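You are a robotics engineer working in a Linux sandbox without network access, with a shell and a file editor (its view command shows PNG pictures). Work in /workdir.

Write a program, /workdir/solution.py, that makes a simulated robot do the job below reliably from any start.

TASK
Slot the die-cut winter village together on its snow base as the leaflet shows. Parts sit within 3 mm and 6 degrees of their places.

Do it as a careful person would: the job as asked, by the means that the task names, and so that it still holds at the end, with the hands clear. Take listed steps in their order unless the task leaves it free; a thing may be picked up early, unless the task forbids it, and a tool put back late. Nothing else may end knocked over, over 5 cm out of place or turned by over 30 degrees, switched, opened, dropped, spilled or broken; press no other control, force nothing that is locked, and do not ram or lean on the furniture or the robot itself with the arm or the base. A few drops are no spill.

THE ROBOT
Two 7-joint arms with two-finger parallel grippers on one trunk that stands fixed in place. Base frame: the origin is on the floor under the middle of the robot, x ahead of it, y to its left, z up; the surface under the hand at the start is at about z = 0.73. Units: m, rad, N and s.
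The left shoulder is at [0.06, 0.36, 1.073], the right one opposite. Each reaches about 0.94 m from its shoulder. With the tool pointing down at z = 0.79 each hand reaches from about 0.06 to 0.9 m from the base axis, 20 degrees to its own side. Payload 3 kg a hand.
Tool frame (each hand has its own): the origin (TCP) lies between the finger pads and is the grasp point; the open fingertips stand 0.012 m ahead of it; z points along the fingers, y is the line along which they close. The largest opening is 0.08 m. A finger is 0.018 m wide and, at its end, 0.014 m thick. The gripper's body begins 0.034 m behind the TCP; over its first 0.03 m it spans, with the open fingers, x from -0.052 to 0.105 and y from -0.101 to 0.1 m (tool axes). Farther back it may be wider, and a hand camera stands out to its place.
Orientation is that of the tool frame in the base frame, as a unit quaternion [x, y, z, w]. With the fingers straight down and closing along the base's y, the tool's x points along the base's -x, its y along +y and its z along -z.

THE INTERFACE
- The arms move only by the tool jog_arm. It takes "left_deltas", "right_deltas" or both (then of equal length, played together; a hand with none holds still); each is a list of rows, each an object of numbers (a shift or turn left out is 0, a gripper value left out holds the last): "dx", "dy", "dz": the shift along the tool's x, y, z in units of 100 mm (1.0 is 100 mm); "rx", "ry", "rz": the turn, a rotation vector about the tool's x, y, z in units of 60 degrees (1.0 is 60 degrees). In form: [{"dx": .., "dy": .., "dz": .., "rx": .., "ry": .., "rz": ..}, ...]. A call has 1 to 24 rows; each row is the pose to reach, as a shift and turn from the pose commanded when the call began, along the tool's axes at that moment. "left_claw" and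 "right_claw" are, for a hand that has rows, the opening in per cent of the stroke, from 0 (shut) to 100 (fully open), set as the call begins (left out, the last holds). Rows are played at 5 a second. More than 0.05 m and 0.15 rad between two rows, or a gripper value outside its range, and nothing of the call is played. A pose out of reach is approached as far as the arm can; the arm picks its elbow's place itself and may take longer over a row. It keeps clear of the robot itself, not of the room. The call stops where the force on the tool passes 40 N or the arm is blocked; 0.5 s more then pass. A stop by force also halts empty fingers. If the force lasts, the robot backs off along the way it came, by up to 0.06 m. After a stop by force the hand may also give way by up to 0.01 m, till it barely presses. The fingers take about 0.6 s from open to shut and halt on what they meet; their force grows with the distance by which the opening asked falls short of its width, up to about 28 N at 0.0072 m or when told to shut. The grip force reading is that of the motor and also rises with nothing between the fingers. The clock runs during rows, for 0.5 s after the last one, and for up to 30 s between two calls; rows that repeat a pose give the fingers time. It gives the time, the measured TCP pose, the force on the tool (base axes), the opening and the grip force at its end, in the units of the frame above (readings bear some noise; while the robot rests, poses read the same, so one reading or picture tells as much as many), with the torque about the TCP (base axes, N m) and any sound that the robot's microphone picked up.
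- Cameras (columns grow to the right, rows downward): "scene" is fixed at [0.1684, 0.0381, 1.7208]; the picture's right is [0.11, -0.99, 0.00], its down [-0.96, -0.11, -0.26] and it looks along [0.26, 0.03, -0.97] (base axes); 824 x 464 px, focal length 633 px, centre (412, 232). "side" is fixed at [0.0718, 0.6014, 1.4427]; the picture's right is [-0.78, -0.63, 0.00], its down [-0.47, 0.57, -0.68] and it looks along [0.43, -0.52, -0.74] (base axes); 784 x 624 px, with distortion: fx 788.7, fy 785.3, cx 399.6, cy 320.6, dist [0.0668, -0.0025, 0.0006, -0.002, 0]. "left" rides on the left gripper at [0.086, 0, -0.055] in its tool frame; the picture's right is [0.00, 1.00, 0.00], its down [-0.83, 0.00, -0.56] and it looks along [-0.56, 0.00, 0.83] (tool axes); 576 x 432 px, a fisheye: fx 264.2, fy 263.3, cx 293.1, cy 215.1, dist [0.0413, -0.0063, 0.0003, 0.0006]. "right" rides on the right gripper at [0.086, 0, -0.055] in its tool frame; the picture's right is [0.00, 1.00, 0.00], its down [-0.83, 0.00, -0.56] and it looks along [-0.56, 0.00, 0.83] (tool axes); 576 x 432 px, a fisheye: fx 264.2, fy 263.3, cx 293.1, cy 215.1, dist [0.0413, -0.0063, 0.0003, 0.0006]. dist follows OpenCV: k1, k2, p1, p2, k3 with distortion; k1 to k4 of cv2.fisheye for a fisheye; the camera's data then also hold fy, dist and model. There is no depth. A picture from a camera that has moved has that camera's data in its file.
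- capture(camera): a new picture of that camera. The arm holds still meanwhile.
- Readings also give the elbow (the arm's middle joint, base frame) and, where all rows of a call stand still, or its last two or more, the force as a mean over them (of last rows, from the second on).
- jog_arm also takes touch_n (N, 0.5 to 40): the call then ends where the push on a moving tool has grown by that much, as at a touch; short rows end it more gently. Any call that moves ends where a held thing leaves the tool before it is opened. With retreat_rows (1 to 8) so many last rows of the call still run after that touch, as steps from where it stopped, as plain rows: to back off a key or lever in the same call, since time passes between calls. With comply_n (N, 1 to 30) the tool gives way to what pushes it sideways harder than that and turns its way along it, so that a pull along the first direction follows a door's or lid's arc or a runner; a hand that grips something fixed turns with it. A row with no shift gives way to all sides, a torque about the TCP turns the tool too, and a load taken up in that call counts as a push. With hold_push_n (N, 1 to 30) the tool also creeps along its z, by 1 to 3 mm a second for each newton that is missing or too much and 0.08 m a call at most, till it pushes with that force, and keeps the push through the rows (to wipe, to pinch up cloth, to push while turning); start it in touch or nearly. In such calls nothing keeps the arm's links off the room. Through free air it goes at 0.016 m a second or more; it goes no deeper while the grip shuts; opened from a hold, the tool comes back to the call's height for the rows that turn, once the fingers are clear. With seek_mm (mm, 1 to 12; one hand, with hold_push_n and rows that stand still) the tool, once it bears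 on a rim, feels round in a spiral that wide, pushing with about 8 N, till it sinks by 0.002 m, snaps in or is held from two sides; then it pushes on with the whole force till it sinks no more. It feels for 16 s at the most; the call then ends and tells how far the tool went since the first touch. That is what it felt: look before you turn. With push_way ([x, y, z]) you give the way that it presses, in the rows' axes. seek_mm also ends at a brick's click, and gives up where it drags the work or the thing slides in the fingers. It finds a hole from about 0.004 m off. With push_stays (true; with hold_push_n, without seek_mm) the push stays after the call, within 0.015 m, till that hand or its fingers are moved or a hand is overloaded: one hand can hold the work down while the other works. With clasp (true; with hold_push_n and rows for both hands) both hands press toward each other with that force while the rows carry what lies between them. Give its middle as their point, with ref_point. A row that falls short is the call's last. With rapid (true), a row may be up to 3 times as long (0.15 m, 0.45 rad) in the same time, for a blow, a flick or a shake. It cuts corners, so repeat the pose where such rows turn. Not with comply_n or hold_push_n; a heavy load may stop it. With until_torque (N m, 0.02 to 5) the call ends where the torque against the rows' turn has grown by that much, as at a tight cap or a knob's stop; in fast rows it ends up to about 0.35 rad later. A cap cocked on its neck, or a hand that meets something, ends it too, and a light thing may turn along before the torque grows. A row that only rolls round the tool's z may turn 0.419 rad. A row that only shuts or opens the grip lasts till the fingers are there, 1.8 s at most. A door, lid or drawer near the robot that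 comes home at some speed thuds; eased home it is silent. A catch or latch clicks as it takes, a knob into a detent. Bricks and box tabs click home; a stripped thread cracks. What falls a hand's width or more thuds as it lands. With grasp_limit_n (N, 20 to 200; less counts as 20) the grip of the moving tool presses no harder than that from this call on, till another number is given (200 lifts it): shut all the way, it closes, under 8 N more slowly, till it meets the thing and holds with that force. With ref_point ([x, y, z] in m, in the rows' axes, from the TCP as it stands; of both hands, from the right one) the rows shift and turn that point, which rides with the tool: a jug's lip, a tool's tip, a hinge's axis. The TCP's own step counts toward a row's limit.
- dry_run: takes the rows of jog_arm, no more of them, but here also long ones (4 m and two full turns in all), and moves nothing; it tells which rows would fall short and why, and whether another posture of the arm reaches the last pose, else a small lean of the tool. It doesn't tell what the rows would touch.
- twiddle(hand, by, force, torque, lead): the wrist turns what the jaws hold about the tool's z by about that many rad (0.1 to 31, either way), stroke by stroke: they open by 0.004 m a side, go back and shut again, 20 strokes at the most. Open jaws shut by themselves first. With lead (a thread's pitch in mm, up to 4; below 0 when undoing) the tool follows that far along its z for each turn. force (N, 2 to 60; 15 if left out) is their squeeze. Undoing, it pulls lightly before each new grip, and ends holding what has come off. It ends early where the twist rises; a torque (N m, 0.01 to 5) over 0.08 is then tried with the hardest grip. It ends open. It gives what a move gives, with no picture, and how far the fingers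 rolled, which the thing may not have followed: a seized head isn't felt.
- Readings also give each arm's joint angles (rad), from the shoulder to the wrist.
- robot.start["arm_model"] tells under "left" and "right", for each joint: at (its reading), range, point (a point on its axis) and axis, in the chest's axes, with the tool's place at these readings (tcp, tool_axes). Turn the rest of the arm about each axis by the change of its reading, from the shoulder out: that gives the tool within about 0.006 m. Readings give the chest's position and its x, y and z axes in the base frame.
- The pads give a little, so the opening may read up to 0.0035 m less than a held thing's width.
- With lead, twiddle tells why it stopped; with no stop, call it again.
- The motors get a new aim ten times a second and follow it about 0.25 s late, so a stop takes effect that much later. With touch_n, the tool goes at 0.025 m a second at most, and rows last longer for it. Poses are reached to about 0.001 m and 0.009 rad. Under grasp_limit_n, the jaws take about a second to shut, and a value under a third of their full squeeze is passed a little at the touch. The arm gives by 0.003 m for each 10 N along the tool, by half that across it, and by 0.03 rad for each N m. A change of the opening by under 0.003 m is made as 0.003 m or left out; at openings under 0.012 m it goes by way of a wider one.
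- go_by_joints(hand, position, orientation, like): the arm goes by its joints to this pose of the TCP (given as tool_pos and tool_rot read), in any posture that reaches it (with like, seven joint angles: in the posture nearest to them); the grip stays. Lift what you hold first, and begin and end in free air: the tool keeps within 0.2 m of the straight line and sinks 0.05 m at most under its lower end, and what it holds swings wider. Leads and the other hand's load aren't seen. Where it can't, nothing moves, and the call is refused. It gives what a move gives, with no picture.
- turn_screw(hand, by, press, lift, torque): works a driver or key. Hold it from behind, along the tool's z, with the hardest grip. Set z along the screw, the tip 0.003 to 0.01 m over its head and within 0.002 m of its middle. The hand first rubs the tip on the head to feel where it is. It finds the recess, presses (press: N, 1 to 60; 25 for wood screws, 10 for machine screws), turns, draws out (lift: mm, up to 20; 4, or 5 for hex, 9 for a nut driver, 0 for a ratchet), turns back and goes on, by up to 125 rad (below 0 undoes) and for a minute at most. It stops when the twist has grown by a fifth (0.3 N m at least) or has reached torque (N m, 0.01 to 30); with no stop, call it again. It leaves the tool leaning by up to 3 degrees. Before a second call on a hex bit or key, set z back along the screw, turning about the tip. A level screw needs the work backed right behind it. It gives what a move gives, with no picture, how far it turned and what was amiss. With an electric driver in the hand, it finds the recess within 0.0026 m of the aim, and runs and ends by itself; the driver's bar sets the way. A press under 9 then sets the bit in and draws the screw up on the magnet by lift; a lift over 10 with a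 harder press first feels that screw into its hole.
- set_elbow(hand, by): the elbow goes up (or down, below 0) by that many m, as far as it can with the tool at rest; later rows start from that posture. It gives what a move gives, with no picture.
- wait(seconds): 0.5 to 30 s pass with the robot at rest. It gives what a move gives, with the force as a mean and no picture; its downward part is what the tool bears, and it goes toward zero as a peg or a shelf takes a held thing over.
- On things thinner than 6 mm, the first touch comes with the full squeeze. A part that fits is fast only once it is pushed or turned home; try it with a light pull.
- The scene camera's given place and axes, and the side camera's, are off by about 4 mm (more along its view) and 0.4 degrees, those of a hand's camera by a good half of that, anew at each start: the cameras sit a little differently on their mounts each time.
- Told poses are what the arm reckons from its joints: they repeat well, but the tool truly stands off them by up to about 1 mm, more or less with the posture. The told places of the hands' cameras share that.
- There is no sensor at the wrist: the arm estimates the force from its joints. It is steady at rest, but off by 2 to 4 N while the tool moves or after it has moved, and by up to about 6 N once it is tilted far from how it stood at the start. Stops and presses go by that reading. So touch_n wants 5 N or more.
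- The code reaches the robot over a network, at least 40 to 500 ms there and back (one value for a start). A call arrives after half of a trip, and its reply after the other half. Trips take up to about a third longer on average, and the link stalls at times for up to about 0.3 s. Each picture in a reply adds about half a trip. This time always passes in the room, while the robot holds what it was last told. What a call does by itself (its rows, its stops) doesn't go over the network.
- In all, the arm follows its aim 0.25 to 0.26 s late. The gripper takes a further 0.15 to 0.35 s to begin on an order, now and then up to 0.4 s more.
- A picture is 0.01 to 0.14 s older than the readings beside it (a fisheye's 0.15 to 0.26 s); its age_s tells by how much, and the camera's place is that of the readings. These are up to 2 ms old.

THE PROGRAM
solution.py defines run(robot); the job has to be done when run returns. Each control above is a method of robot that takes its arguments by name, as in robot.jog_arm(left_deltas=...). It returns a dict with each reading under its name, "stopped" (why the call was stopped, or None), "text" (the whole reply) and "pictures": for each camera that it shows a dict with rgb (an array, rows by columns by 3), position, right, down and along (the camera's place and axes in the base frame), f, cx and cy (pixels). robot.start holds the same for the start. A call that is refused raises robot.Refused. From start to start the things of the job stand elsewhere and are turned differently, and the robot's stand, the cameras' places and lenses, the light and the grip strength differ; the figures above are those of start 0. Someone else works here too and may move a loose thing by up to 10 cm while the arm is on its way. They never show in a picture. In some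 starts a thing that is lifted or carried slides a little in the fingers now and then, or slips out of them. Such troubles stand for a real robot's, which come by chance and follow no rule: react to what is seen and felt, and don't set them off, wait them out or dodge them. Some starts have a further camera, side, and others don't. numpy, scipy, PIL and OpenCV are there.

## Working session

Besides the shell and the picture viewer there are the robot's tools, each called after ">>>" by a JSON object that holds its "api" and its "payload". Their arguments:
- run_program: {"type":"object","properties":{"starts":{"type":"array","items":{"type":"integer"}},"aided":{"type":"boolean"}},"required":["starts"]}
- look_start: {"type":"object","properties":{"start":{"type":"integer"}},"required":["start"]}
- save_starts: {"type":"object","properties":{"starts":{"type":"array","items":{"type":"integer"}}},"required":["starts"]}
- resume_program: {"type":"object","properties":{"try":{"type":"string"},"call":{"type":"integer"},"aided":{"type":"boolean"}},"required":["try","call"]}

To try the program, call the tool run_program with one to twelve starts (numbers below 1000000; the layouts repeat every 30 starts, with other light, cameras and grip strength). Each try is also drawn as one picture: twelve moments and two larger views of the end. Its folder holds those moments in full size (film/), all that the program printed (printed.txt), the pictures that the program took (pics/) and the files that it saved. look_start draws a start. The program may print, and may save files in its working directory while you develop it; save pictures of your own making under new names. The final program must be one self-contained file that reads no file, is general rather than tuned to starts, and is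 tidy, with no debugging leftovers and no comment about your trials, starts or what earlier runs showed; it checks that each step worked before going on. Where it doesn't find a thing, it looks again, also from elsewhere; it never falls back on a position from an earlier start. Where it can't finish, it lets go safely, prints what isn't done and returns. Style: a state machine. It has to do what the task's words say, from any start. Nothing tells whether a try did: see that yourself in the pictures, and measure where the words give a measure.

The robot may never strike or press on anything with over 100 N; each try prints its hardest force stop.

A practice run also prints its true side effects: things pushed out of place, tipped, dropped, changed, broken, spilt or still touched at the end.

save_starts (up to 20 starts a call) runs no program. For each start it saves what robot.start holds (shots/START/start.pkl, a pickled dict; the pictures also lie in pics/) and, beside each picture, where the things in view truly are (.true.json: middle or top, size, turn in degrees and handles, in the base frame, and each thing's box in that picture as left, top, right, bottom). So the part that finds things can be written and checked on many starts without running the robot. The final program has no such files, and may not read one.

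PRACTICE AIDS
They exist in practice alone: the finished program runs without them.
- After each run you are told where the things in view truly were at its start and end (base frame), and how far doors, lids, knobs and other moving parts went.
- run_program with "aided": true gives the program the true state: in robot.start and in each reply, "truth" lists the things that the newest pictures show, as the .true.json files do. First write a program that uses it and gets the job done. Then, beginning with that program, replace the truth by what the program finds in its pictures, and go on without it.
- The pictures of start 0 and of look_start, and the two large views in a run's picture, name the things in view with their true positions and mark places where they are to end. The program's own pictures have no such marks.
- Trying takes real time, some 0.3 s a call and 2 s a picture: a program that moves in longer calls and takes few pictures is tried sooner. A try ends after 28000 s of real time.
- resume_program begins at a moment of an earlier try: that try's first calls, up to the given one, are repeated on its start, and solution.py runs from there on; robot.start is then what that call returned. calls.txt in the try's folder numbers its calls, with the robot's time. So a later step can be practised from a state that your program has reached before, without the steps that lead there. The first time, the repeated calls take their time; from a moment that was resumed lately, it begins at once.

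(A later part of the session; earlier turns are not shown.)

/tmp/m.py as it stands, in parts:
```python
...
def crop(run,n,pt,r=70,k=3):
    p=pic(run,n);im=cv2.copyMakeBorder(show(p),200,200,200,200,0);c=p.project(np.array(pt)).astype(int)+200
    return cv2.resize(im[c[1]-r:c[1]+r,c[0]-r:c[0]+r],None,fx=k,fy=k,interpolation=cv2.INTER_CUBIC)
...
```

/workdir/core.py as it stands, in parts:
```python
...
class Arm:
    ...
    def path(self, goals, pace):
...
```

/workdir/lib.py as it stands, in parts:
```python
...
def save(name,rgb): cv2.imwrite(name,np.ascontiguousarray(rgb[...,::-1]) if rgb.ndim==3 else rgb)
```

>>> {"api": "run_program", "payload": {"starts": [60,61,62,63,64,65]}}

```text
start 60: the program ran to its end; ended at 812 s after 444 calls; force stops 0; side effects: none; picture: runs/030_start60/film.png
truly, at the start (base frame, m): night sky backdrop middle [0.56, 0.317, 0.798], turned -90.0 degrees; red cottage side middle [0.35, 0.36, 0.768], turned -90.0 degrees; red cottage gable middle [0.42, 0.274, 0.78], turned -90.0 degrees; red cottage side middle [0.35, -0.272, 0.768], turned -90.0 degrees; red cottage gable middle [0.56, -0.25, 0.78], turned -90.0 degrees; blue cottage side middle [0.35, 0.274, 0.768], turned -90.0 degrees; blue cottage gable middle [0.49, 0.36, 0.78], turned -90.0 degrees; blue cottage side middle [0.35, -0.142, 0.768], turned -90.0 degrees; blue cottage gable middle [0.42, -0.164, 0.78], turned -90.0 degrees; green forked fir half middle [0.42, 0.36, 0.78], turned -90.0 degrees; teal starred fir half middle [0.49, 0.274, 0.786], turned -90.0 degrees; green forked fir half middle [0.49, -0.164, 0.78], turned -90.0 degrees; teal starred fir half middle [0.56, -0.164, 0.786], turned -90.0 degrees; green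 forked fir half middle [0.42, -0.25, 0.78], turned -90.0 degrees; teal starred fir half middle [0.49, -0.25, 0.786], turned -90.0 degrees; board snowman middle [0.35, -0.207, 0.776], turned -90.0 degrees
truly, at the end (base frame, m): night sky backdrop middle [0.538, 0.055, 0.8], turned -90.0 degrees; red cottage side middle [0.489, 0.126, 0.77], turned 0.0 degrees; red cottage gable middle [0.511, 0.103, 0.782], turned -89.0 degrees; red cottage side middle [0.489, 0.081, 0.77], turned -180.0 degrees; red cottage gable middle [0.466, 0.104, 0.782], turned -90.0 degrees; blue cottage side middle [0.489, 0.03, 0.77], turned 0.0 degrees; blue cottage gable middle [0.466, 0.007, 0.782], turned -90.0 degrees; blue cottage side middle [0.489, -0.015, 0.77], turned -180.0 degrees; blue cottage gable middle [0.511, 0.007, 0.782], turned -90.0 degrees; green forked fir half middle [0.511, 0.167, 0.782], turned -90.0 degrees; teal starred fir half middle [0.511, 0.167, 0.797], turned 0.0 degrees; green forked fir half middle [0.511, -0.057, 0.782], turned -90.0 degrees; teal starred fir half middle [0.511, -0.057, 0.797], turned -180.0 degrees; green forked fir half middle [0.451, 0.164, 0.782], turned -90.0 degrees; teal starred fir half middle [0.45, 0.164, 0.797], turned -180.0 degrees; board snowman middle [0.447, -0.051, 0.778], turned -90.0 degrees

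start 61: the program ran to its end; ended at 951 s after 471 calls; force stops 0; side effects: none; picture: runs/030_start61/film.png
truly, at the start (base frame, m): night sky backdrop middle [0.56, 0.267, 0.798], turned -90.0 degrees; red cottage side middle [0.35, 0.31, 0.768], turned -90.0 degrees; red cottage gable middle [0.42, 0.224, 0.78], turned -90.0 degrees; red cottage side middle [0.35, -0.322, 0.768], turned -90.0 degrees; red cottage gable middle [0.56, -0.3, 0.78], turned -90.0 degrees; blue cottage side middle [0.35, 0.224, 0.768], turned -90.0 degrees; blue cottage gable middle [0.49, 0.31, 0.78], turned -90.0 degrees; blue cottage side middle [0.35, -0.192, 0.768], turned -90.0 degrees; blue cottage gable middle [0.42, -0.214, 0.78], turned -90.0 degrees; green forked fir half middle [0.42, 0.31, 0.78], turned -90.0 degrees; teal starred fir half middle [0.49, 0.224, 0.786], turned -90.0 degrees; green forked fir half middle [0.49, -0.214, 0.78], turned -90.0 degrees; teal starred fir half middle [0.56, -0.214, 0.786], turned -90.0 degrees; green forked fir half middle [0.42, -0.3, 0.78], turned -90.0 degrees; teal starred fir half middle [0.49, -0.3, 0.786], turned -90.0 degrees; board snowman middle [0.35, -0.257, 0.776], turned -90.0 degrees
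truly, at the end (base frame, m): night sky backdrop middle [0.538, 0.005, 0.8], turned -90.0 degrees; red cottage side middle [0.489, 0.075, 0.77], turned 0.0 degrees; red cottage gable middle [0.512, 0.053, 0.782], turned -90.0 degrees; red cottage side middle [0.489, 0.03, 0.77], turned 180.0 degrees; red cottage gable middle [0.467, 0.053, 0.782], turned -90.0 degrees; blue cottage side middle [0.489, -0.021, 0.77], turned 0.0 degrees; blue cottage gable middle [0.467, -0.044, 0.782], turned -90.0 degrees; blue cottage side middle [0.49, -0.066, 0.77], turned -180.0 degrees; blue cottage gable middle [0.511, -0.043, 0.782], turned -90.0 degrees; green forked fir half middle [0.511, 0.117, 0.782], turned -90.0 degrees; teal starred fir half middle [0.511, 0.117, 0.797], turned 0.0 degrees; green forked fir half middle [0.511, -0.108, 0.782], turned -90.0 degrees; teal starred fir half middle [0.512, -0.108, 0.797], turned -180.0 degrees; green forked fir half middle [0.451, 0.112, 0.782], turned -90.0 degrees; teal starred fir half middle [0.451, 0.112, 0.797], turned 180.0 degrees; board snowman middle [0.447, -0.102, 0.778], turned -90.0 degrees

start 62: the program ran to its end; ended at 807 s after 460 calls; force stops 0; side effects: none; picture: runs/030_start62/film.png
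truly, at the start (base frame, m): night sky backdrop middle [0.66, 0.267, 0.798], turned -90.0 degrees; red cottage side middle [0.45, 0.31, 0.768], turned -90.0 degrees; red cottage gable middle [0.52, 0.224, 0.78], turned -90.0 degrees; red cottage side middle [0.45, -0.322, 0.768], turned -90.0 degrees; red cottage gable middle [0.66, -0.3, 0.78], turned -90.0 degrees; blue cottage side middle [0.45, 0.224, 0.768], turned -90.0 degrees; blue cottage gable middle [0.59, 0.31, 0.78], turned -90.0 degrees; blue cottage side middle [0.45, -0.192, 0.768], turned -90.0 degrees; blue cottage gable middle [0.52, -0.214, 0.78], turned -90.0 degrees; green forked fir half middle [0.52, 0.31, 0.78], turned -90.0 degrees; teal starred fir half middle [0.59, 0.224, 0.786], turned -90.0 degrees; green forked fir half middle [0.59, -0.214, 0.78], turned -90.0 degrees; teal starred fir half middle [0.66, -0.214, 0.786], turned -90.0 degrees; green forked fir half middle [0.52, -0.3, 0.78], turned -90.0 degrees; teal starred fir half middle [0.59, -0.3, 0.786], turned -90.0 degrees; board snowman middle [0.45, -0.257, 0.776], turned -90.0 degrees
truly, at the end (base frame, m): night sky backdrop middle [0.638, 0.005, 0.8], turned -90.0 degrees; red cottage side middle [0.589, 0.076, 0.77], turned 0.0 degrees; red cottage gable middle [0.611, 0.054, 0.782], turned -90.0 degrees; red cottage side middle [0.588, 0.031, 0.77], turned 180.0 degrees; red cottage gable middle [0.566, 0.054, 0.782], turned -90.0 degrees; blue cottage side middle [0.588, -0.02, 0.77], turned 0.0 degrees; blue cottage gable middle [0.566, -0.043, 0.782], turned -90.0 degrees; blue cottage side middle [0.589, -0.065, 0.77], turned 180.0 degrees; blue cottage gable middle [0.611, -0.043, 0.782], turned -90.0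 degrees; green forked fir half middle [0.611, 0.118, 0.782], turned -90.0 degrees; teal starred fir half middle [0.611, 0.118, 0.797], turned 0.0 degrees; green forked fir half middle [0.611, -0.106, 0.782], turned -90.0 degrees; teal starred fir half middle [0.611, -0.106, 0.797], turned -180.0 degrees; green forked fir half middle [0.551, 0.114, 0.782], turned -90.0 degrees; teal starred fir half middle [0.551, 0.114, 0.797], turned 180.0 degrees; board snowman middle [0.547, -0.101, 0.778], turned -91.0 degrees

start 63: the program ran to its end; ended at 990 s after 483 calls; force stops 0; side effects: none; picture: runs/030_start63/film.png
truly, at the start (base frame, m): night sky backdrop middle [0.61, 0.267, 0.798], turned -90.0 degrees; red cottage side middle [0.4, 0.31, 0.768], turned -90.0 degrees; red cottage gable middle [0.47, 0.224, 0.78], turned -90.0 degrees; red cottage side middle [0.4, -0.322, 0.768], turned -90.0 degrees; red cottage gable middle [0.61, -0.3, 0.78], turned -90.0 degrees; blue cottage side middle [0.4, 0.224, 0.768], turned -90.0 degrees; blue cottage gable middle [0.54, 0.31, 0.78], turned -90.0 degrees; blue cottage side middle [0.4, -0.192, 0.768], turned -90.0 degrees; blue cottage gable middle [0.47, -0.214, 0.78], turned -90.0 degrees; green forked fir half middle [0.47, 0.31, 0.78], turned -90.0 degrees; teal starred fir half middle [0.54, 0.224, 0.786], turned -90.0 degrees; green forked fir half middle [0.54, -0.214, 0.78], turned -90.0 degrees; teal starred fir half middle [0.61, -0.214, 0.786], turned -90.0 degrees; green forked fir half middle [0.47, -0.3, 0.78], turned -90.0 degrees; teal starred fir half middle [0.54, -0.3, 0.786], turned -90.0 degrees; board snowman middle [0.4, -0.257, 0.776], turned -90.0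 degrees
truly, at the end (base frame, m): night sky backdrop middle [0.588, 0.005, 0.8], turned -90.0 degrees; red cottage side middle [0.539, 0.076, 0.77], turned 0.0 degrees; red cottage gable middle [0.562, 0.054, 0.782], turned -90.0 degrees; red cottage side middle [0.539, 0.031, 0.77], turned -180.0 degrees; red cottage gable middle [0.517, 0.054, 0.782], turned -90.0 degrees; blue cottage side middle [0.539, -0.02, 0.77], turned 0.0 degrees; blue cottage gable middle [0.517, -0.042, 0.782], turned -90.0 degrees; blue cottage side middle [0.539, -0.065, 0.77], turned 180.0 degrees; blue cottage gable middle [0.562, -0.043, 0.782], turned -90.0 degrees; green forked fir half middle [0.561, 0.118, 0.782], turned -90.0 degrees; teal starred fir half middle [0.561, 0.118, 0.797], turned 0.0 degrees; green forked fir half middle [0.562, -0.106, 0.782], turned -90.0 degrees; teal starred fir half middle [0.562, -0.106, 0.797], turned 180.0 degrees; green forked fir half middle [0.501, 0.114, 0.782], turned -90.0 degrees; teal starred fir half middle [0.501, 0.114, 0.797], turned -180.0 degrees; board snowman middle [0.498, -0.101, 0.778], turned -90.0 degrees
CARRY: stopped in row 7 (right hand): the held thing left the tool; the commanded pose is now the measured one

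start 64: the program ran to its end; ended at 912 s after 446 calls; force stops 0; side effects: none; picture: runs/030_start64/film.png
truly, at the start (base frame, m): night sky backdrop middle [0.56, 0.267, 0.798], turned -90.0 degrees; red cottage side middle [0.35, 0.31, 0.768], turned -90.0 degrees; red cottage gable middle [0.42, 0.224, 0.78], turned -90.0 degrees; red cottage side middle [0.35, -0.322, 0.768], turned -90.0 degrees; red cottage gable middle [0.56, -0.3, 0.78], turned -90.0 degrees; blue cottage side middle [0.35, 0.224, 0.768], turned -90.0 degrees; blue cottage gable middle [0.49, 0.31, 0.78], turned -90.0 degrees; blue cottage side middle [0.35, -0.192, 0.768], turned -90.0 degrees; blue cottage gable middle [0.42, -0.214, 0.78], turned -90.0 degrees; green forked fir half middle [0.42, 0.31, 0.78], turned -90.0 degrees; teal starred fir half middle [0.49, 0.224, 0.786], turned -90.0 degrees; green forked fir half middle [0.49, -0.214, 0.78], turned -90.0 degrees; teal starred fir half middle [0.56, -0.214, 0.786], turned -90.0 degrees; green forked fir half middle [0.42, -0.3, 0.78], turned -90.0 degrees; teal starred fir half middle [0.49, -0.3, 0.786], turned -90.0 degrees; board snowman middle [0.35, -0.257, 0.776], turned -90.0 degrees
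truly, at the end (base frame, m): night sky backdrop middle [0.538, 0.005, 0.8], turned -90.0 degrees; red cottage side middle [0.489, 0.076, 0.77], turned 0.0 degrees; red cottage gable middle [0.511, 0.054, 0.782], turned -90.0 degrees; red cottage side middle [0.489, 0.031, 0.77], turned -179.0 degrees; red cottage gable middle [0.466, 0.053, 0.782], turned -90.0 degrees; blue cottage side middle [0.489, -0.02, 0.77], turned 0.0 degrees; blue cottage gable middle [0.467, -0.043, 0.782], turned -90.0 degrees; blue cottage side middle [0.489, -0.065, 0.77], turned -180.0 degrees; blue cottage gable middle [0.511, -0.043, 0.782], turned -90.0 degrees; green forked fir half middle [0.511, 0.117, 0.782], turned -90.0 degrees; teal starred fir half middle [0.511, 0.117, 0.797], turned 0.0 degrees; green forked fir half middle [0.511, -0.106, 0.782], turned -90.0 degrees; teal starred fir half middle [0.511, -0.106, 0.797], turned -180.0 degrees; green forked fir half middle [0.451, 0.113, 0.782], turned -90.0 degrees; teal starred fir half middle [0.451, 0.113, 0.797], turned -180.0 degrees; board snowman middle [0.447, -0.1, 0.778], turned -90.0 degrees

start 65: the program ran to its end; ended at 942 s after 433 calls; force stops 0; side effects: none; picture: runs/030_start65/film.png
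truly, at the start (base frame, m): night sky backdrop middle [0.56, 0.367, 0.798], turned -90.0 degrees; red cottage side middle [0.35, 0.41, 0.768], turned -90.0 degrees; red cottage gable middle [0.42, 0.324, 0.78], turned -90.0 degrees; red cottage side middle [0.35, -0.222, 0.768], turned -90.0 degrees; red cottage gable middle [0.56, -0.2, 0.78], turned -90.0 degrees; blue cottage side middle [0.35, 0.324, 0.768], turned -90.0 degrees; blue cottage gable middle [0.49, 0.41, 0.78], turned -90.0 degrees; blue cottage side middle [0.35, -0.092, 0.768], turned -90.0 degrees; blue cottage gable middle [0.42, -0.114, 0.78], turned -90.0 degrees; green forked fir half middle [0.42, 0.41, 0.78], turned -90.0 degrees; teal starred fir half middle [0.49, 0.324, 0.786], turned -90.0 degrees; green forked fir half middle [0.49, -0.114, 0.78], turned -90.0 degrees; teal starred fir half middle [0.56, -0.114, 0.786], turned -90.0 degrees; green forked fir half middle [0.42, -0.2, 0.78], turned -90.0 degrees; teal starred fir half middle [0.49, -0.2, 0.786], turned -90.0 degrees; board snowman middle [0.35, -0.157, 0.776], turned -90.0 degrees
truly, at the end (base frame, m): night sky backdrop middle [0.538, 0.105, 0.8], turned -90.0 degrees; red cottage side middle [0.489, 0.175, 0.77], turned 0.0 degrees; red cottage gable middle [0.511, 0.153, 0.782], turned -89.0 degrees; red cottage side middle [0.489, 0.131, 0.77], turned -180.0 degrees; red cottage gable middle [0.467, 0.153, 0.782], turned -90.0 degrees; blue cottage side middle [0.489, 0.079, 0.77], turned 0.0 degrees; blue cottage gable middle [0.467, 0.057, 0.782], turned -90.0 degrees; blue cottage side middle [0.489, 0.035, 0.77], turned 180.0 degrees; blue cottage gable middle [0.512, 0.057, 0.782], turned -90.0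 degrees; green forked fir half middle [0.511, 0.217, 0.782], turned -90.0 degrees; teal starred fir half middle [0.511, 0.217, 0.797], turned 0.0 degrees; green forked fir half middle [0.511, -0.007, 0.782], turned -90.0 degrees; teal starred fir half middle [0.511, -0.007, 0.797], turned 180.0 degrees; green forked fir half middle [0.451, 0.213, 0.782], turned -90.0 degrees; teal starred fir half middle [0.451, 0.213, 0.797], turned -180.0 degrees; board snowman middle [0.447, -0.001, 0.778], turned -90.0 degrees
```

```bash
cd /workdir && cmp core.py solution.py && echo final-build && ls runs/030_start60 runs/030_start60/film && for s in 60 61 62 63 64 65; do echo "== $s"; cat runs/030_start$s/printed.txt | cut -c1-200; done
```

```text
final-build
runs/030_start60:
calls.txt
film
film.png
pics
printed.txt
solution.py

runs/030_start60/film:
00_0s.png
01_38s.png
02_65s.png
03_112s.png
04_142s.png
05_202s.png
06_258s.png
07_360s.png
08_447s.png
09_619s.png
10_731s.png
11_812s.png
== 60
== 61
== 62
== 63
CARRY: stopped in row 7 (right hand): the held thing left the tool; the commanded pose is now the measured one
== 64
== 65
```

View /workdir/runs/030_start63/film.png

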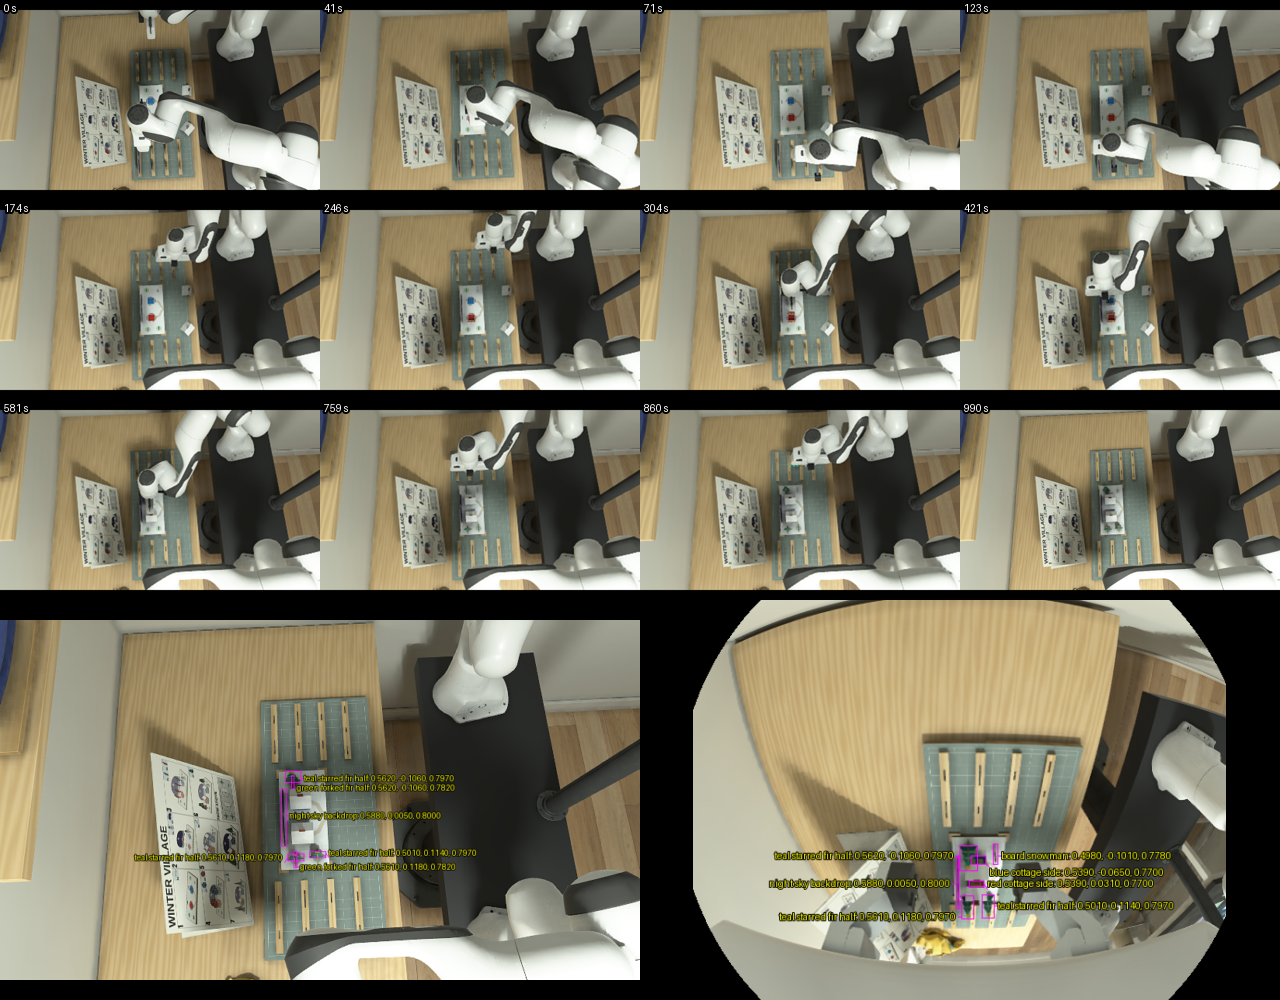

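```bash
cd /workdir && ls runs/030_start63/pics | tail -8; tail -22 runs/030_start63/calls.txt | cut -c1-160; grep -n "left the tool" runs/030_start63/calls.txt | cut -c1-200
cat > endpics.py <<'E'
import sys, glob, os
from PIL import Image, ImageDraw
runs=sys.argv[2:]
rows=[]
for r in runs:
    pics=sorted(p for p in glob.glob(f'runs/{r}/pics/*.png'))
    rows.append((r,pics[-4:]))
W,H=384,288
im=Image.new('RGB',(W*4,H*len(rows)))
d=ImageDraw.Draw(im)
for i,(r,ps) in enumerate(rows):
    for j,p in enumerate(ps):
        a=Image.open(p).convert('RGB').crop((96,36,480,324))
        im.paste(a,(j*W,i*H)); d.text((j*W+3,i*H+3),f'{r} {os.path.basename(p)}',fill=(255,255,0))
im.save(sys.argv[1])
E
python endpics.py /tmp/end_a.png 030_start60 030_start61 030_start62; python endpics.py /tmp/end_b.png 030_start63 030_start64 030_start65
```

```text
520_left.json
520_left.png
522_left.json
522_left.png
524_left.json
524_left.png
534_left.json
534_left.png
462 951.7 s jog_arm
463 953.6 s jog_arm
464 955.8 s jog_arm
465 956.0 s capture
466 959.4 s jog_arm
467 959.6 s capture
468 961.8 s jog_arm
469 962.0 s capture
470 966.0 s jog_arm
471 966.3 s capture
472 968.8 s jog_arm
473 971.7 s jog_arm
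474 974.0 s jog_arm
475 975.1 s jog_arm
476 976.2 s jog_arm
477 978.0 s jog_arm
478 980.3 s jog_arm
479 982.1 s jog_arm
480 984.1 s jog_arm
481 984.4 s capture
482 986.3 s jog_arm
483 989.6 s go_by_joints
```

View /tmp/end_a.png

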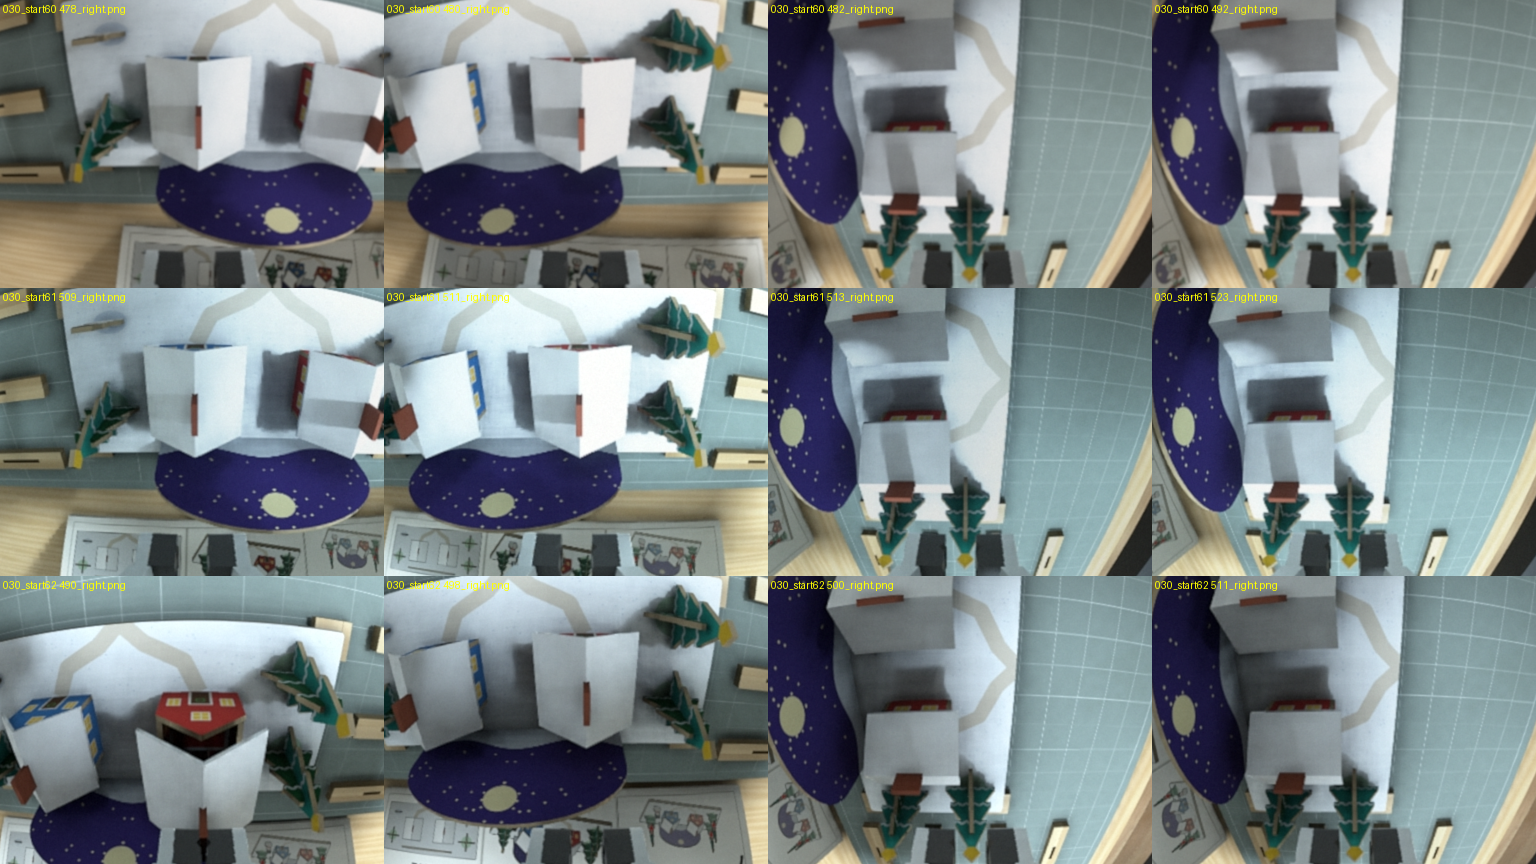

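View /tmp/end_b.png

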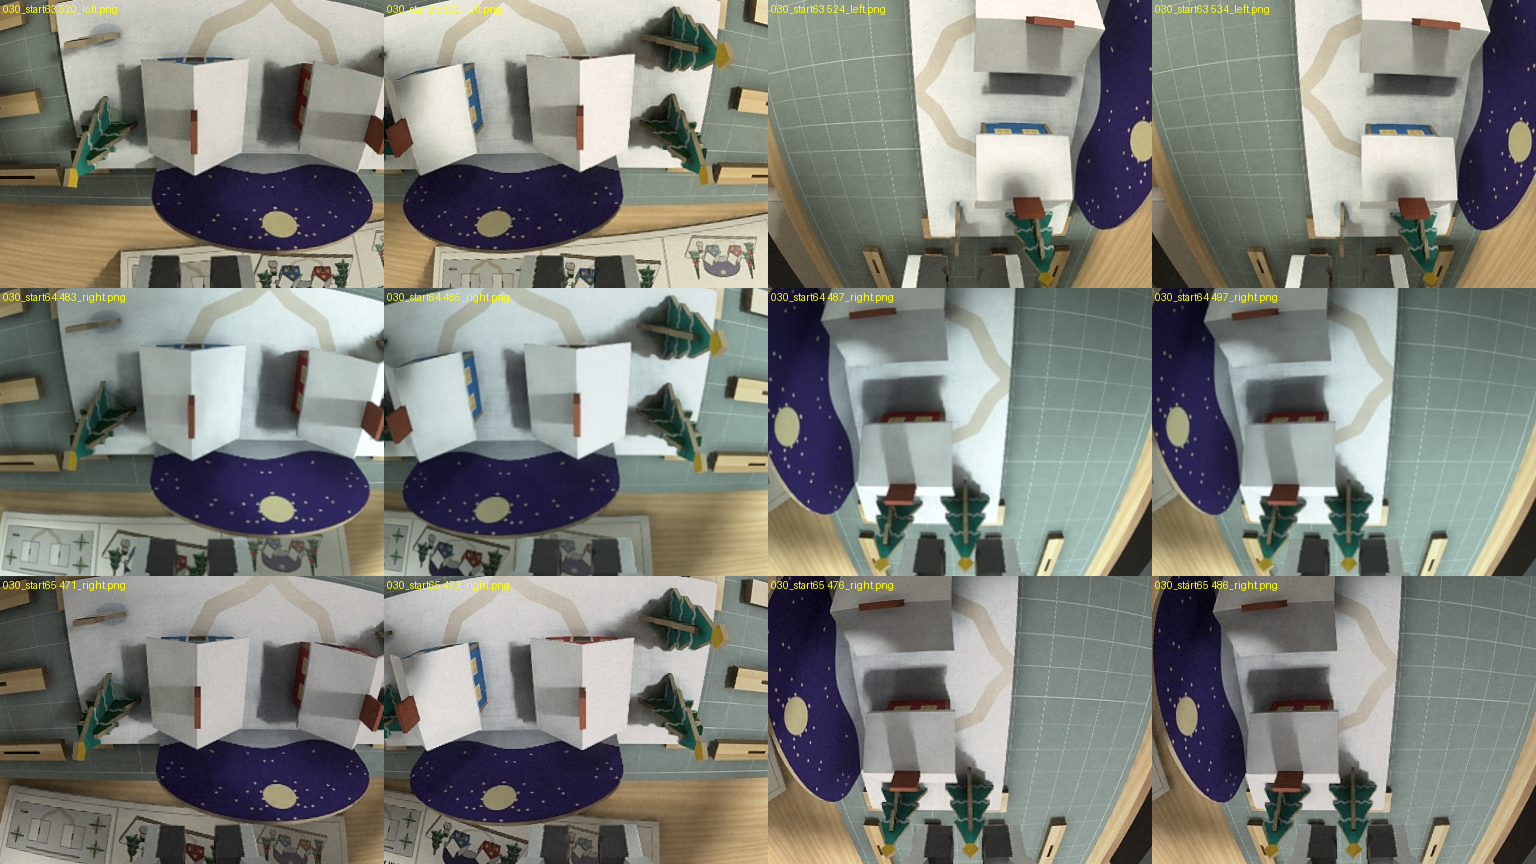

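>>> {"api": "run_program", "payload": {"starts": [67,70,76,79,83,89]}}

```text
start 67: the program ran to its end; ended at 825 s after 466 calls; force stops 0; side effects: none; picture: runs/031_start67/film.png
truly, at the start (base frame, m): night sky backdrop middle [0.71, 0.167, 0.798], turned -90.0 degrees; red cottage side middle [0.5, 0.21, 0.768], turned -90.0 degrees; red cottage gable middle [0.57, 0.124, 0.78], turned -90.0 degrees; red cottage side middle [0.5, -0.422, 0.768], turned -90.0 degrees; red cottage gable middle [0.71, -0.4, 0.78], turned -90.0 degrees; blue cottage side middle [0.5, 0.124, 0.768], turned -90.0 degrees; blue cottage gable middle [0.64, 0.21, 0.78], turned -90.0 degrees; blue cottage side middle [0.5, -0.292, 0.768], turned -90.0 degrees; blue cottage gable middle [0.57, -0.314, 0.78], turned -90.0 degrees; green forked fir half middle [0.57, 0.21, 0.78], turned -90.0 degrees; teal starred fir half middle [0.64, 0.124, 0.786], turned -90.0 degrees; green forked fir half middle [0.64, -0.314, 0.78], turned -90.0 degrees; teal starred fir half middle [0.71, -0.314, 0.786], turned -90.0 degrees; green forked fir half middle [0.57, -0.4, 0.78], turned -90.0 degrees; teal starred fir half middle [0.64, -0.4, 0.786], turned -90.0 degrees; board snowman middle [0.5, -0.357, 0.776], turned -90.0 degrees
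truly, at the end (base frame, m): night sky backdrop middle [0.688, -0.096, 0.8], turned -90.0 degrees; red cottage side middle [0.64, -0.025, 0.77], turned 0.0 degrees; red cottage gable middle [0.662, -0.047, 0.782], turned -90.0 degrees; red cottage side middle [0.639, -0.07, 0.77], turned 180.0 degrees; red cottage gable middle [0.617, -0.047, 0.782], turned -90.0 degrees; blue cottage side middle [0.639, -0.121, 0.77], turned 0.0 degrees; blue cottage gable middle [0.617, -0.143, 0.782], turned -90.0 degrees; blue cottage side middle [0.639, -0.166, 0.77], turned 180.0 degrees; blue cottage gable middle [0.661, -0.143, 0.782], turned -90.0 degrees; green forked fir half middle [0.662, 0.016, 0.782], turned -90.0 degrees; teal starred fir half middle [0.662, 0.017, 0.797], turned 0.0 degrees; green forked fir half middle [0.661, -0.207, 0.782], turned -90.0 degrees; teal starred fir half middle [0.661, -0.207, 0.797], turned -180.0 degrees; green forked fir half middle [0.601, 0.013, 0.782], turned -90.0 degrees; teal starred fir half middle [0.601, 0.012, 0.797], turned 180.0 degrees; board snowman middle [0.597, -0.202, 0.778], turned -90.0 degrees

start 70: the program ran to its end; ended at 1216 s after 529 calls; force stops 0; side effects: none; picture: runs/031_start70/film.png
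truly, at the start (base frame, m): night sky backdrop middle [0.66, 0.217, 0.798], turned -90.0 degrees; red cottage side middle [0.45, 0.26, 0.768], turned -90.0 degrees; red cottage gable middle [0.52, 0.174, 0.78], turned -90.0 degrees; red cottage side middle [0.45, -0.372, 0.768], turned -90.0 degrees; red cottage gable middle [0.66, -0.35, 0.78], turned -90.0 degrees; blue cottage side middle [0.45, 0.174, 0.768], turned -90.0 degrees; blue cottage gable middle [0.59, 0.26, 0.78], turned -90.0 degrees; blue cottage side middle [0.45, -0.242, 0.768], turned -90.0 degrees; blue cottage gable middle [0.52, -0.264, 0.78], turned -90.0 degrees; green forked fir half middle [0.52, 0.26, 0.78], turned -90.0 degrees; teal starred fir half middle [0.59, 0.174, 0.786], turned -90.0 degrees; green forked fir half middle [0.59, -0.264, 0.78], turned -90.0 degrees; teal starred fir half middle [0.66, -0.264, 0.786], turned -90.0 degrees; green forked fir half middle [0.52, -0.35, 0.78], turned -90.0 degrees; teal starred fir half middle [0.59, -0.35, 0.786], turned -90.0 degrees; board snowman middle [0.45, -0.307, 0.776], turned -90.0 degrees
truly, at the end (base frame, m): night sky backdrop middle [0.638, -0.045, 0.8], turned -90.0 degrees; red cottage side middle [0.589, 0.026, 0.77], turned 0.0 degrees; red cottage gable middle [0.611, 0.003, 0.782], turned -90.0 degrees; red cottage side middle [0.589, -0.019, 0.77], turned 0.0 degrees; red cottage gable middle [0.567, 0.003, 0.782], turned -90.0 degrees; blue cottage side middle [0.589, -0.07, 0.77], turned 0.0 degrees; blue cottage gable middle [0.567, -0.092, 0.782], turned -90.0 degrees; blue cottage side middle [0.589, -0.115, 0.77], turned 180.0 degrees; blue cottage gable middle [0.612, -0.093, 0.782], turned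 -90.0 degrees; green forked fir half middle [0.611, 0.068, 0.782], turned -90.0 degrees; teal starred fir half middle [0.611, 0.068, 0.797], turned 0.0 degrees; green forked fir half middle [0.611, -0.156, 0.782], turned -90.0 degrees; teal starred fir half middle [0.611, -0.156, 0.797], turned 180.0 degrees; green forked fir half middle [0.551, 0.064, 0.782], turned -90.0 degrees; teal starred fir half middle [0.551, 0.064, 0.797], turned -180.0 degrees; board snowman middle [0.547, -0.151, 0.778], turned -90.0 degrees
CARRY: stopped in row 13 (left hand): the held thing left the tool; the commanded pose is now the measured one
CARRY: stopped in row 12 (right hand): the held thing left the tool; the commanded pose is now the measured one

start 76: the program ran to its end; ended at 849 s after 440 calls; force stops 0; side effects: none; picture: runs/031_start76/film.png
truly, at the start (base frame, m): night sky backdrop middle [0.61, 0.167, 0.798], turned -90.0 degrees; red cottage side middle [0.4, 0.21, 0.768], turned -90.0 degrees; red cottage gable middle [0.47, 0.124, 0.78], turned -90.0 degrees; red cottage side middle [0.4, -0.422, 0.768], turned -90.0 degrees; red cottage gable middle [0.61, -0.4, 0.78], turned -90.0 degrees; blue cottage side middle [0.4, 0.124, 0.768], turned -90.0 degrees; blue cottage gable middle [0.54, 0.21, 0.78], turned -90.0 degrees; blue cottage side middle [0.4, -0.292, 0.768], turned -90.0 degrees; blue cottage gable middle [0.47, -0.314, 0.78], turned -90.0 degrees; green forked fir half middle [0.47, 0.21, 0.78], turned -90.0 degrees; teal starred fir half middle [0.54, 0.124, 0.786], turned -90.0 degrees; green forked fir half middle [0.54, -0.314, 0.78], turned -90.0 degrees; teal starred fir half middle [0.61, -0.314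, 0.786], turned -90.0 degrees; green forked fir half middle [0.47, -0.4, 0.78], turned -90.0 degrees; teal starred fir half middle [0.54, -0.4, 0.786], turned -90.0 degrees; board snowman middle [0.4, -0.357, 0.776], turned -90.0 degrees
truly, at the end (base frame, m): night sky backdrop middle [0.588, -0.095, 0.8], turned -90.0 degrees; red cottage side middle [0.539, -0.025, 0.77], turned 0.0 degrees; red cottage gable middle [0.562, -0.047, 0.782], turned -90.0 degrees; red cottage side middle [0.539, -0.07, 0.77], turned -180.0 degrees; red cottage gable middle [0.517, -0.047, 0.782], turned -90.0 degrees; blue cottage side middle [0.539, -0.121, 0.77], turned 0.0 degrees; blue cottage gable middle [0.517, -0.143, 0.782], turned -90.0 degrees; blue cottage side middle [0.54, -0.165, 0.77], turned -179.0 degrees; blue cottage gable middle [0.562, -0.143, 0.782], turned -90.0 degrees; green forked fir half middle [0.561, 0.017, 0.782], turned -90.0 degrees; teal starred fir half middle [0.561, 0.017, 0.797], turned 0.0 degrees; green forked fir half middle [0.562, -0.207, 0.782], turned -90.0 degrees; teal starred fir half middle [0.562, -0.207, 0.797], turned -180.0 degrees; green forked fir half middle [0.501, 0.013, 0.782], turned -90.0 degrees; teal starred fir half middle [0.501, 0.013, 0.797], turned -180.0 degrees; board snowman middle [0.498, -0.201, 0.778], turned -90.0 degrees

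start 79: the program ran to its end; ended at 787 s after 429 calls; force stops 0; side effects: none; picture: runs/031_start79/film.png
truly, at the start (base frame, m): night sky backdrop middle [0.71, 0.267, 0.798], turned -90.0 degrees; red cottage side middle [0.5, 0.31, 0.768], turned -90.0 degrees; red cottage gable middle [0.57, 0.224, 0.78], turned -90.0 degrees; red cottage side middle [0.5, -0.322, 0.768], turned -90.0 degrees; red cottage gable middle [0.71, -0.3, 0.78], turned -90.0 degrees; blue cottage side middle [0.5, 0.224, 0.768], turned -90.0 degrees; blue cottage gable middle [0.64, 0.31, 0.78], turned -90.0 degrees; blue cottage side middle [0.5, -0.192, 0.768], turned -90.0 degrees; blue cottage gable middle [0.57, -0.214, 0.78], turned -90.0 degrees; green forked fir half middle [0.57, 0.31, 0.78], turned -90.0 degrees; teal starred fir half middle [0.64, 0.224, 0.786], turned -90.0 degrees; green forked fir half middle [0.64, -0.214, 0.78], turned -90.0 degrees; teal starred fir half middle [0.71, -0.214, 0.786], turned -90.0 degrees; green forked fir half middle [0.57, -0.3, 0.78], turned -90.0 degrees; teal starred fir half middle [0.64, -0.3, 0.786], turned -90.0 degrees; board snowman middle [0.5, -0.257, 0.776], turned -90.0 degrees
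truly, at the end (base frame, m): night sky backdrop middle [0.688, 0.005, 0.8], turned -90.0 degrees; red cottage side middle [0.639, 0.076, 0.77], turned 0.0 degrees; red cottage gable middle [0.661, 0.054, 0.782], turned -90.0 degrees; red cottage side middle [0.639, 0.031, 0.77], turned -180.0 degrees; red cottage gable middle [0.616, 0.054, 0.782], turned -90.0 degrees; blue cottage side middle [0.638, -0.02, 0.77], turned 0.0 degrees; blue cottage gable middle [0.616, -0.042, 0.782], turned -90.0 degrees; blue cottage side middle [0.639, -0.065, 0.77], turned 180.0 degrees; blue cottage gable middle [0.661, -0.043, 0.782], turned -90.0 degrees; green forked fir half middle [0.661, 0.118, 0.782], turned -90.0 degrees; teal starred fir half middle [0.661, 0.118, 0.797], turned 0.0 degrees; green forked fir half middle [0.661, -0.107, 0.782], turned -90.0 degrees; teal starred fir half middle [0.661, -0.106, 0.797], turned -180.0 degrees; green forked fir half middle [0.601, 0.114, 0.782], turned -90.0 degrees; teal starred fir half middle [0.601, 0.114, 0.797], turned 180.0 degrees; board snowman middle [0.597, -0.101, 0.778], turned -90.0 degrees

start 83: the program ran to its end; ended at 998 s after 502 calls; force stops 0; side effects: none; picture: runs/031_start83/film.png
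truly, at the start (base frame, m): night sky backdrop middle [0.61, 0.367, 0.798], turned -90.0 degrees; red cottage side middle [0.4, 0.41, 0.768], turned -90.0 degrees; red cottage gable middle [0.47, 0.324, 0.78], turned -90.0 degrees; red cottage side middle [0.4, -0.222, 0.768], turned -90.0 degrees; red cottage gable middle [0.61, -0.2, 0.78], turned -90.0 degrees; blue cottage side middle [0.4, 0.324, 0.768], turned -90.0 degrees; blue cottage gable middle [0.54, 0.41, 0.78], turned -90.0 degrees; blue cottage side middle [0.4, -0.092, 0.768], turned -90.0 degrees; blue cottage gable middle [0.47, -0.114, 0.78], turned -90.0 degrees; green forked fir half middle [0.47, 0.41, 0.78], turned -90.0 degrees; teal starred fir half middle [0.54, 0.324, 0.786], turned -90.0 degrees; green forked fir half middle [0.54, -0.114, 0.78], turned -90.0 degrees; teal starred fir half middle [0.61, -0.114, 0.786], turned -90.0 degrees; green forked fir half middle [0.47, -0.2, 0.78], turned -90.0 degrees; teal starred fir half middle [0.54, -0.2, 0.786], turned -90.0 degrees; board snowman middle [0.4, -0.157, 0.776], turned -90.0 degrees
truly, at the end (base frame, m): night sky backdrop middle [0.588, 0.104, 0.8], turned -90.0 degrees; red cottage side middle [0.539, 0.175, 0.77], turned 0.0 degrees; red cottage gable middle [0.562, 0.152, 0.782], turned -90.0 degrees; red cottage side middle [0.54, 0.13, 0.77], turned 180.0 degrees; red cottage gable middle [0.517, 0.152, 0.782], turned -90.0 degrees; blue cottage side middle [0.54, 0.079, 0.77], turned 0.0 degrees; blue cottage gable middle [0.517, 0.056, 0.782], turned -90.0 degrees; blue cottage side middle [0.54, 0.034, 0.77], turned -180.0 degrees; blue cottage gable middle [0.562, 0.056, 0.782], turned -90.0 degrees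; green forked fir half middle [0.561, 0.217, 0.782], turned -90.0 degrees; teal starred fir half middle [0.561, 0.217, 0.797], turned 0.0 degrees; green forked fir half middle [0.561, -0.008, 0.782], turned -90.0 degrees; teal starred fir half middle [0.562, -0.008, 0.797], turned 180.0 degrees; green forked fir half middle [0.502, 0.212, 0.782], turned -90.0 degrees; teal starred fir half middle [0.502, 0.213, 0.797], turned -180.0 degrees; board snowman middle [0.497, -0.002, 0.778], turned -90.0 degrees
CARRY: stopped in row 4 (left hand): the held thing left the tool; the commanded pose is now the measured one

start 89: the program ran to its end; ended at 800 s after 461 calls; force stops 0; side effects: none; picture: runs/031_start89/film.png
truly, at the start (base frame, m): night sky backdrop middle [0.71, 0.317, 0.798], turned -90.0 degrees; red cottage side middle [0.5, 0.36, 0.768], turned -90.0 degrees; red cottage gable middle [0.57, 0.274, 0.78], turned -90.0 degrees; red cottage side middle [0.5, -0.272, 0.768], turned -90.0 degrees; red cottage gable middle [0.71, -0.25, 0.78], turned -90.0 degrees; blue cottage side middle [0.5, 0.274, 0.768], turned -90.0 degrees; blue cottage gable middle [0.64, 0.36, 0.78], turned -90.0 degrees; blue cottage side middle [0.5, -0.142, 0.768], turned -90.0 degrees; blue cottage gable middle [0.57, -0.164, 0.78], turned -90.0 degrees; green forked fir half middle [0.57, 0.36, 0.78], turned -90.0 degrees; teal starred fir half middle [0.64, 0.274, 0.786], turned -90.0 degrees; green forked fir half middle [0.64, -0.164, 0.78], turned -90.0 degrees; teal starred fir half middle [0.71, -0.164, 0.786], turned -90.0 degrees; green forked fir half middle [0.57, -0.25, 0.78], turned -90.0 degrees; teal starred fir half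 middle [0.64, -0.25, 0.786], turned -90.0 degrees; board snowman middle [0.5, -0.207, 0.776], turned -90.0 degrees
truly, at the end (base frame, m): night sky backdrop middle [0.688, 0.056, 0.8], turned -90.0 degrees; red cottage side middle [0.639, 0.126, 0.77], turned 0.0 degrees; red cottage gable middle [0.661, 0.104, 0.782], turned -90.0 degrees; red cottage side middle [0.639, 0.081, 0.77], turned 180.0 degrees; red cottage gable middle [0.616, 0.104, 0.782], turned -90.0 degrees; blue cottage side middle [0.638, 0.03, 0.77], turned 0.0 degrees; blue cottage gable middle [0.616, 0.008, 0.782], turned -90.0 degrees; blue cottage side middle [0.638, -0.015, 0.77], turned -180.0 degrees; blue cottage gable middle [0.661, 0.008, 0.782], turned -90.0 degrees; green forked fir half middle [0.661, 0.168, 0.782], turned -90.0 degrees; teal starred fir half middle [0.661, 0.168, 0.797], turned 0.0 degrees; green forked fir half middle [0.661, -0.056, 0.782], turned -90.0 degrees; teal starred fir half middle [0.661, -0.056, 0.797], turned -179.0 degrees; green forked fir half middle [0.6, 0.164, 0.782], turned -90.0 degrees; teal starred fir half middle [0.6, 0.164, 0.797], turned -180.0 degrees; board snowman middle [0.597, -0.051, 0.778], turned -90.0 degrees
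```

```bash
cd /workdir && python endpics.py /tmp/end_c.png 031_start67 031_start70 031_start76; python endpics.py /tmp/end_d.png 031_start79 031_start83 031_start89; for s in 67 70 76 79 83 89; do echo "== $s: $(cat runs/031_start$s/printed.txt | wc -l) printed lines"; done
```

```text
== 67: 0 printed lines
== 70: 2 printed lines
== 76: 0 printed lines
== 79: 0 printed lines
== 83: 1 printed lines
== 89: 0 printed lines
```

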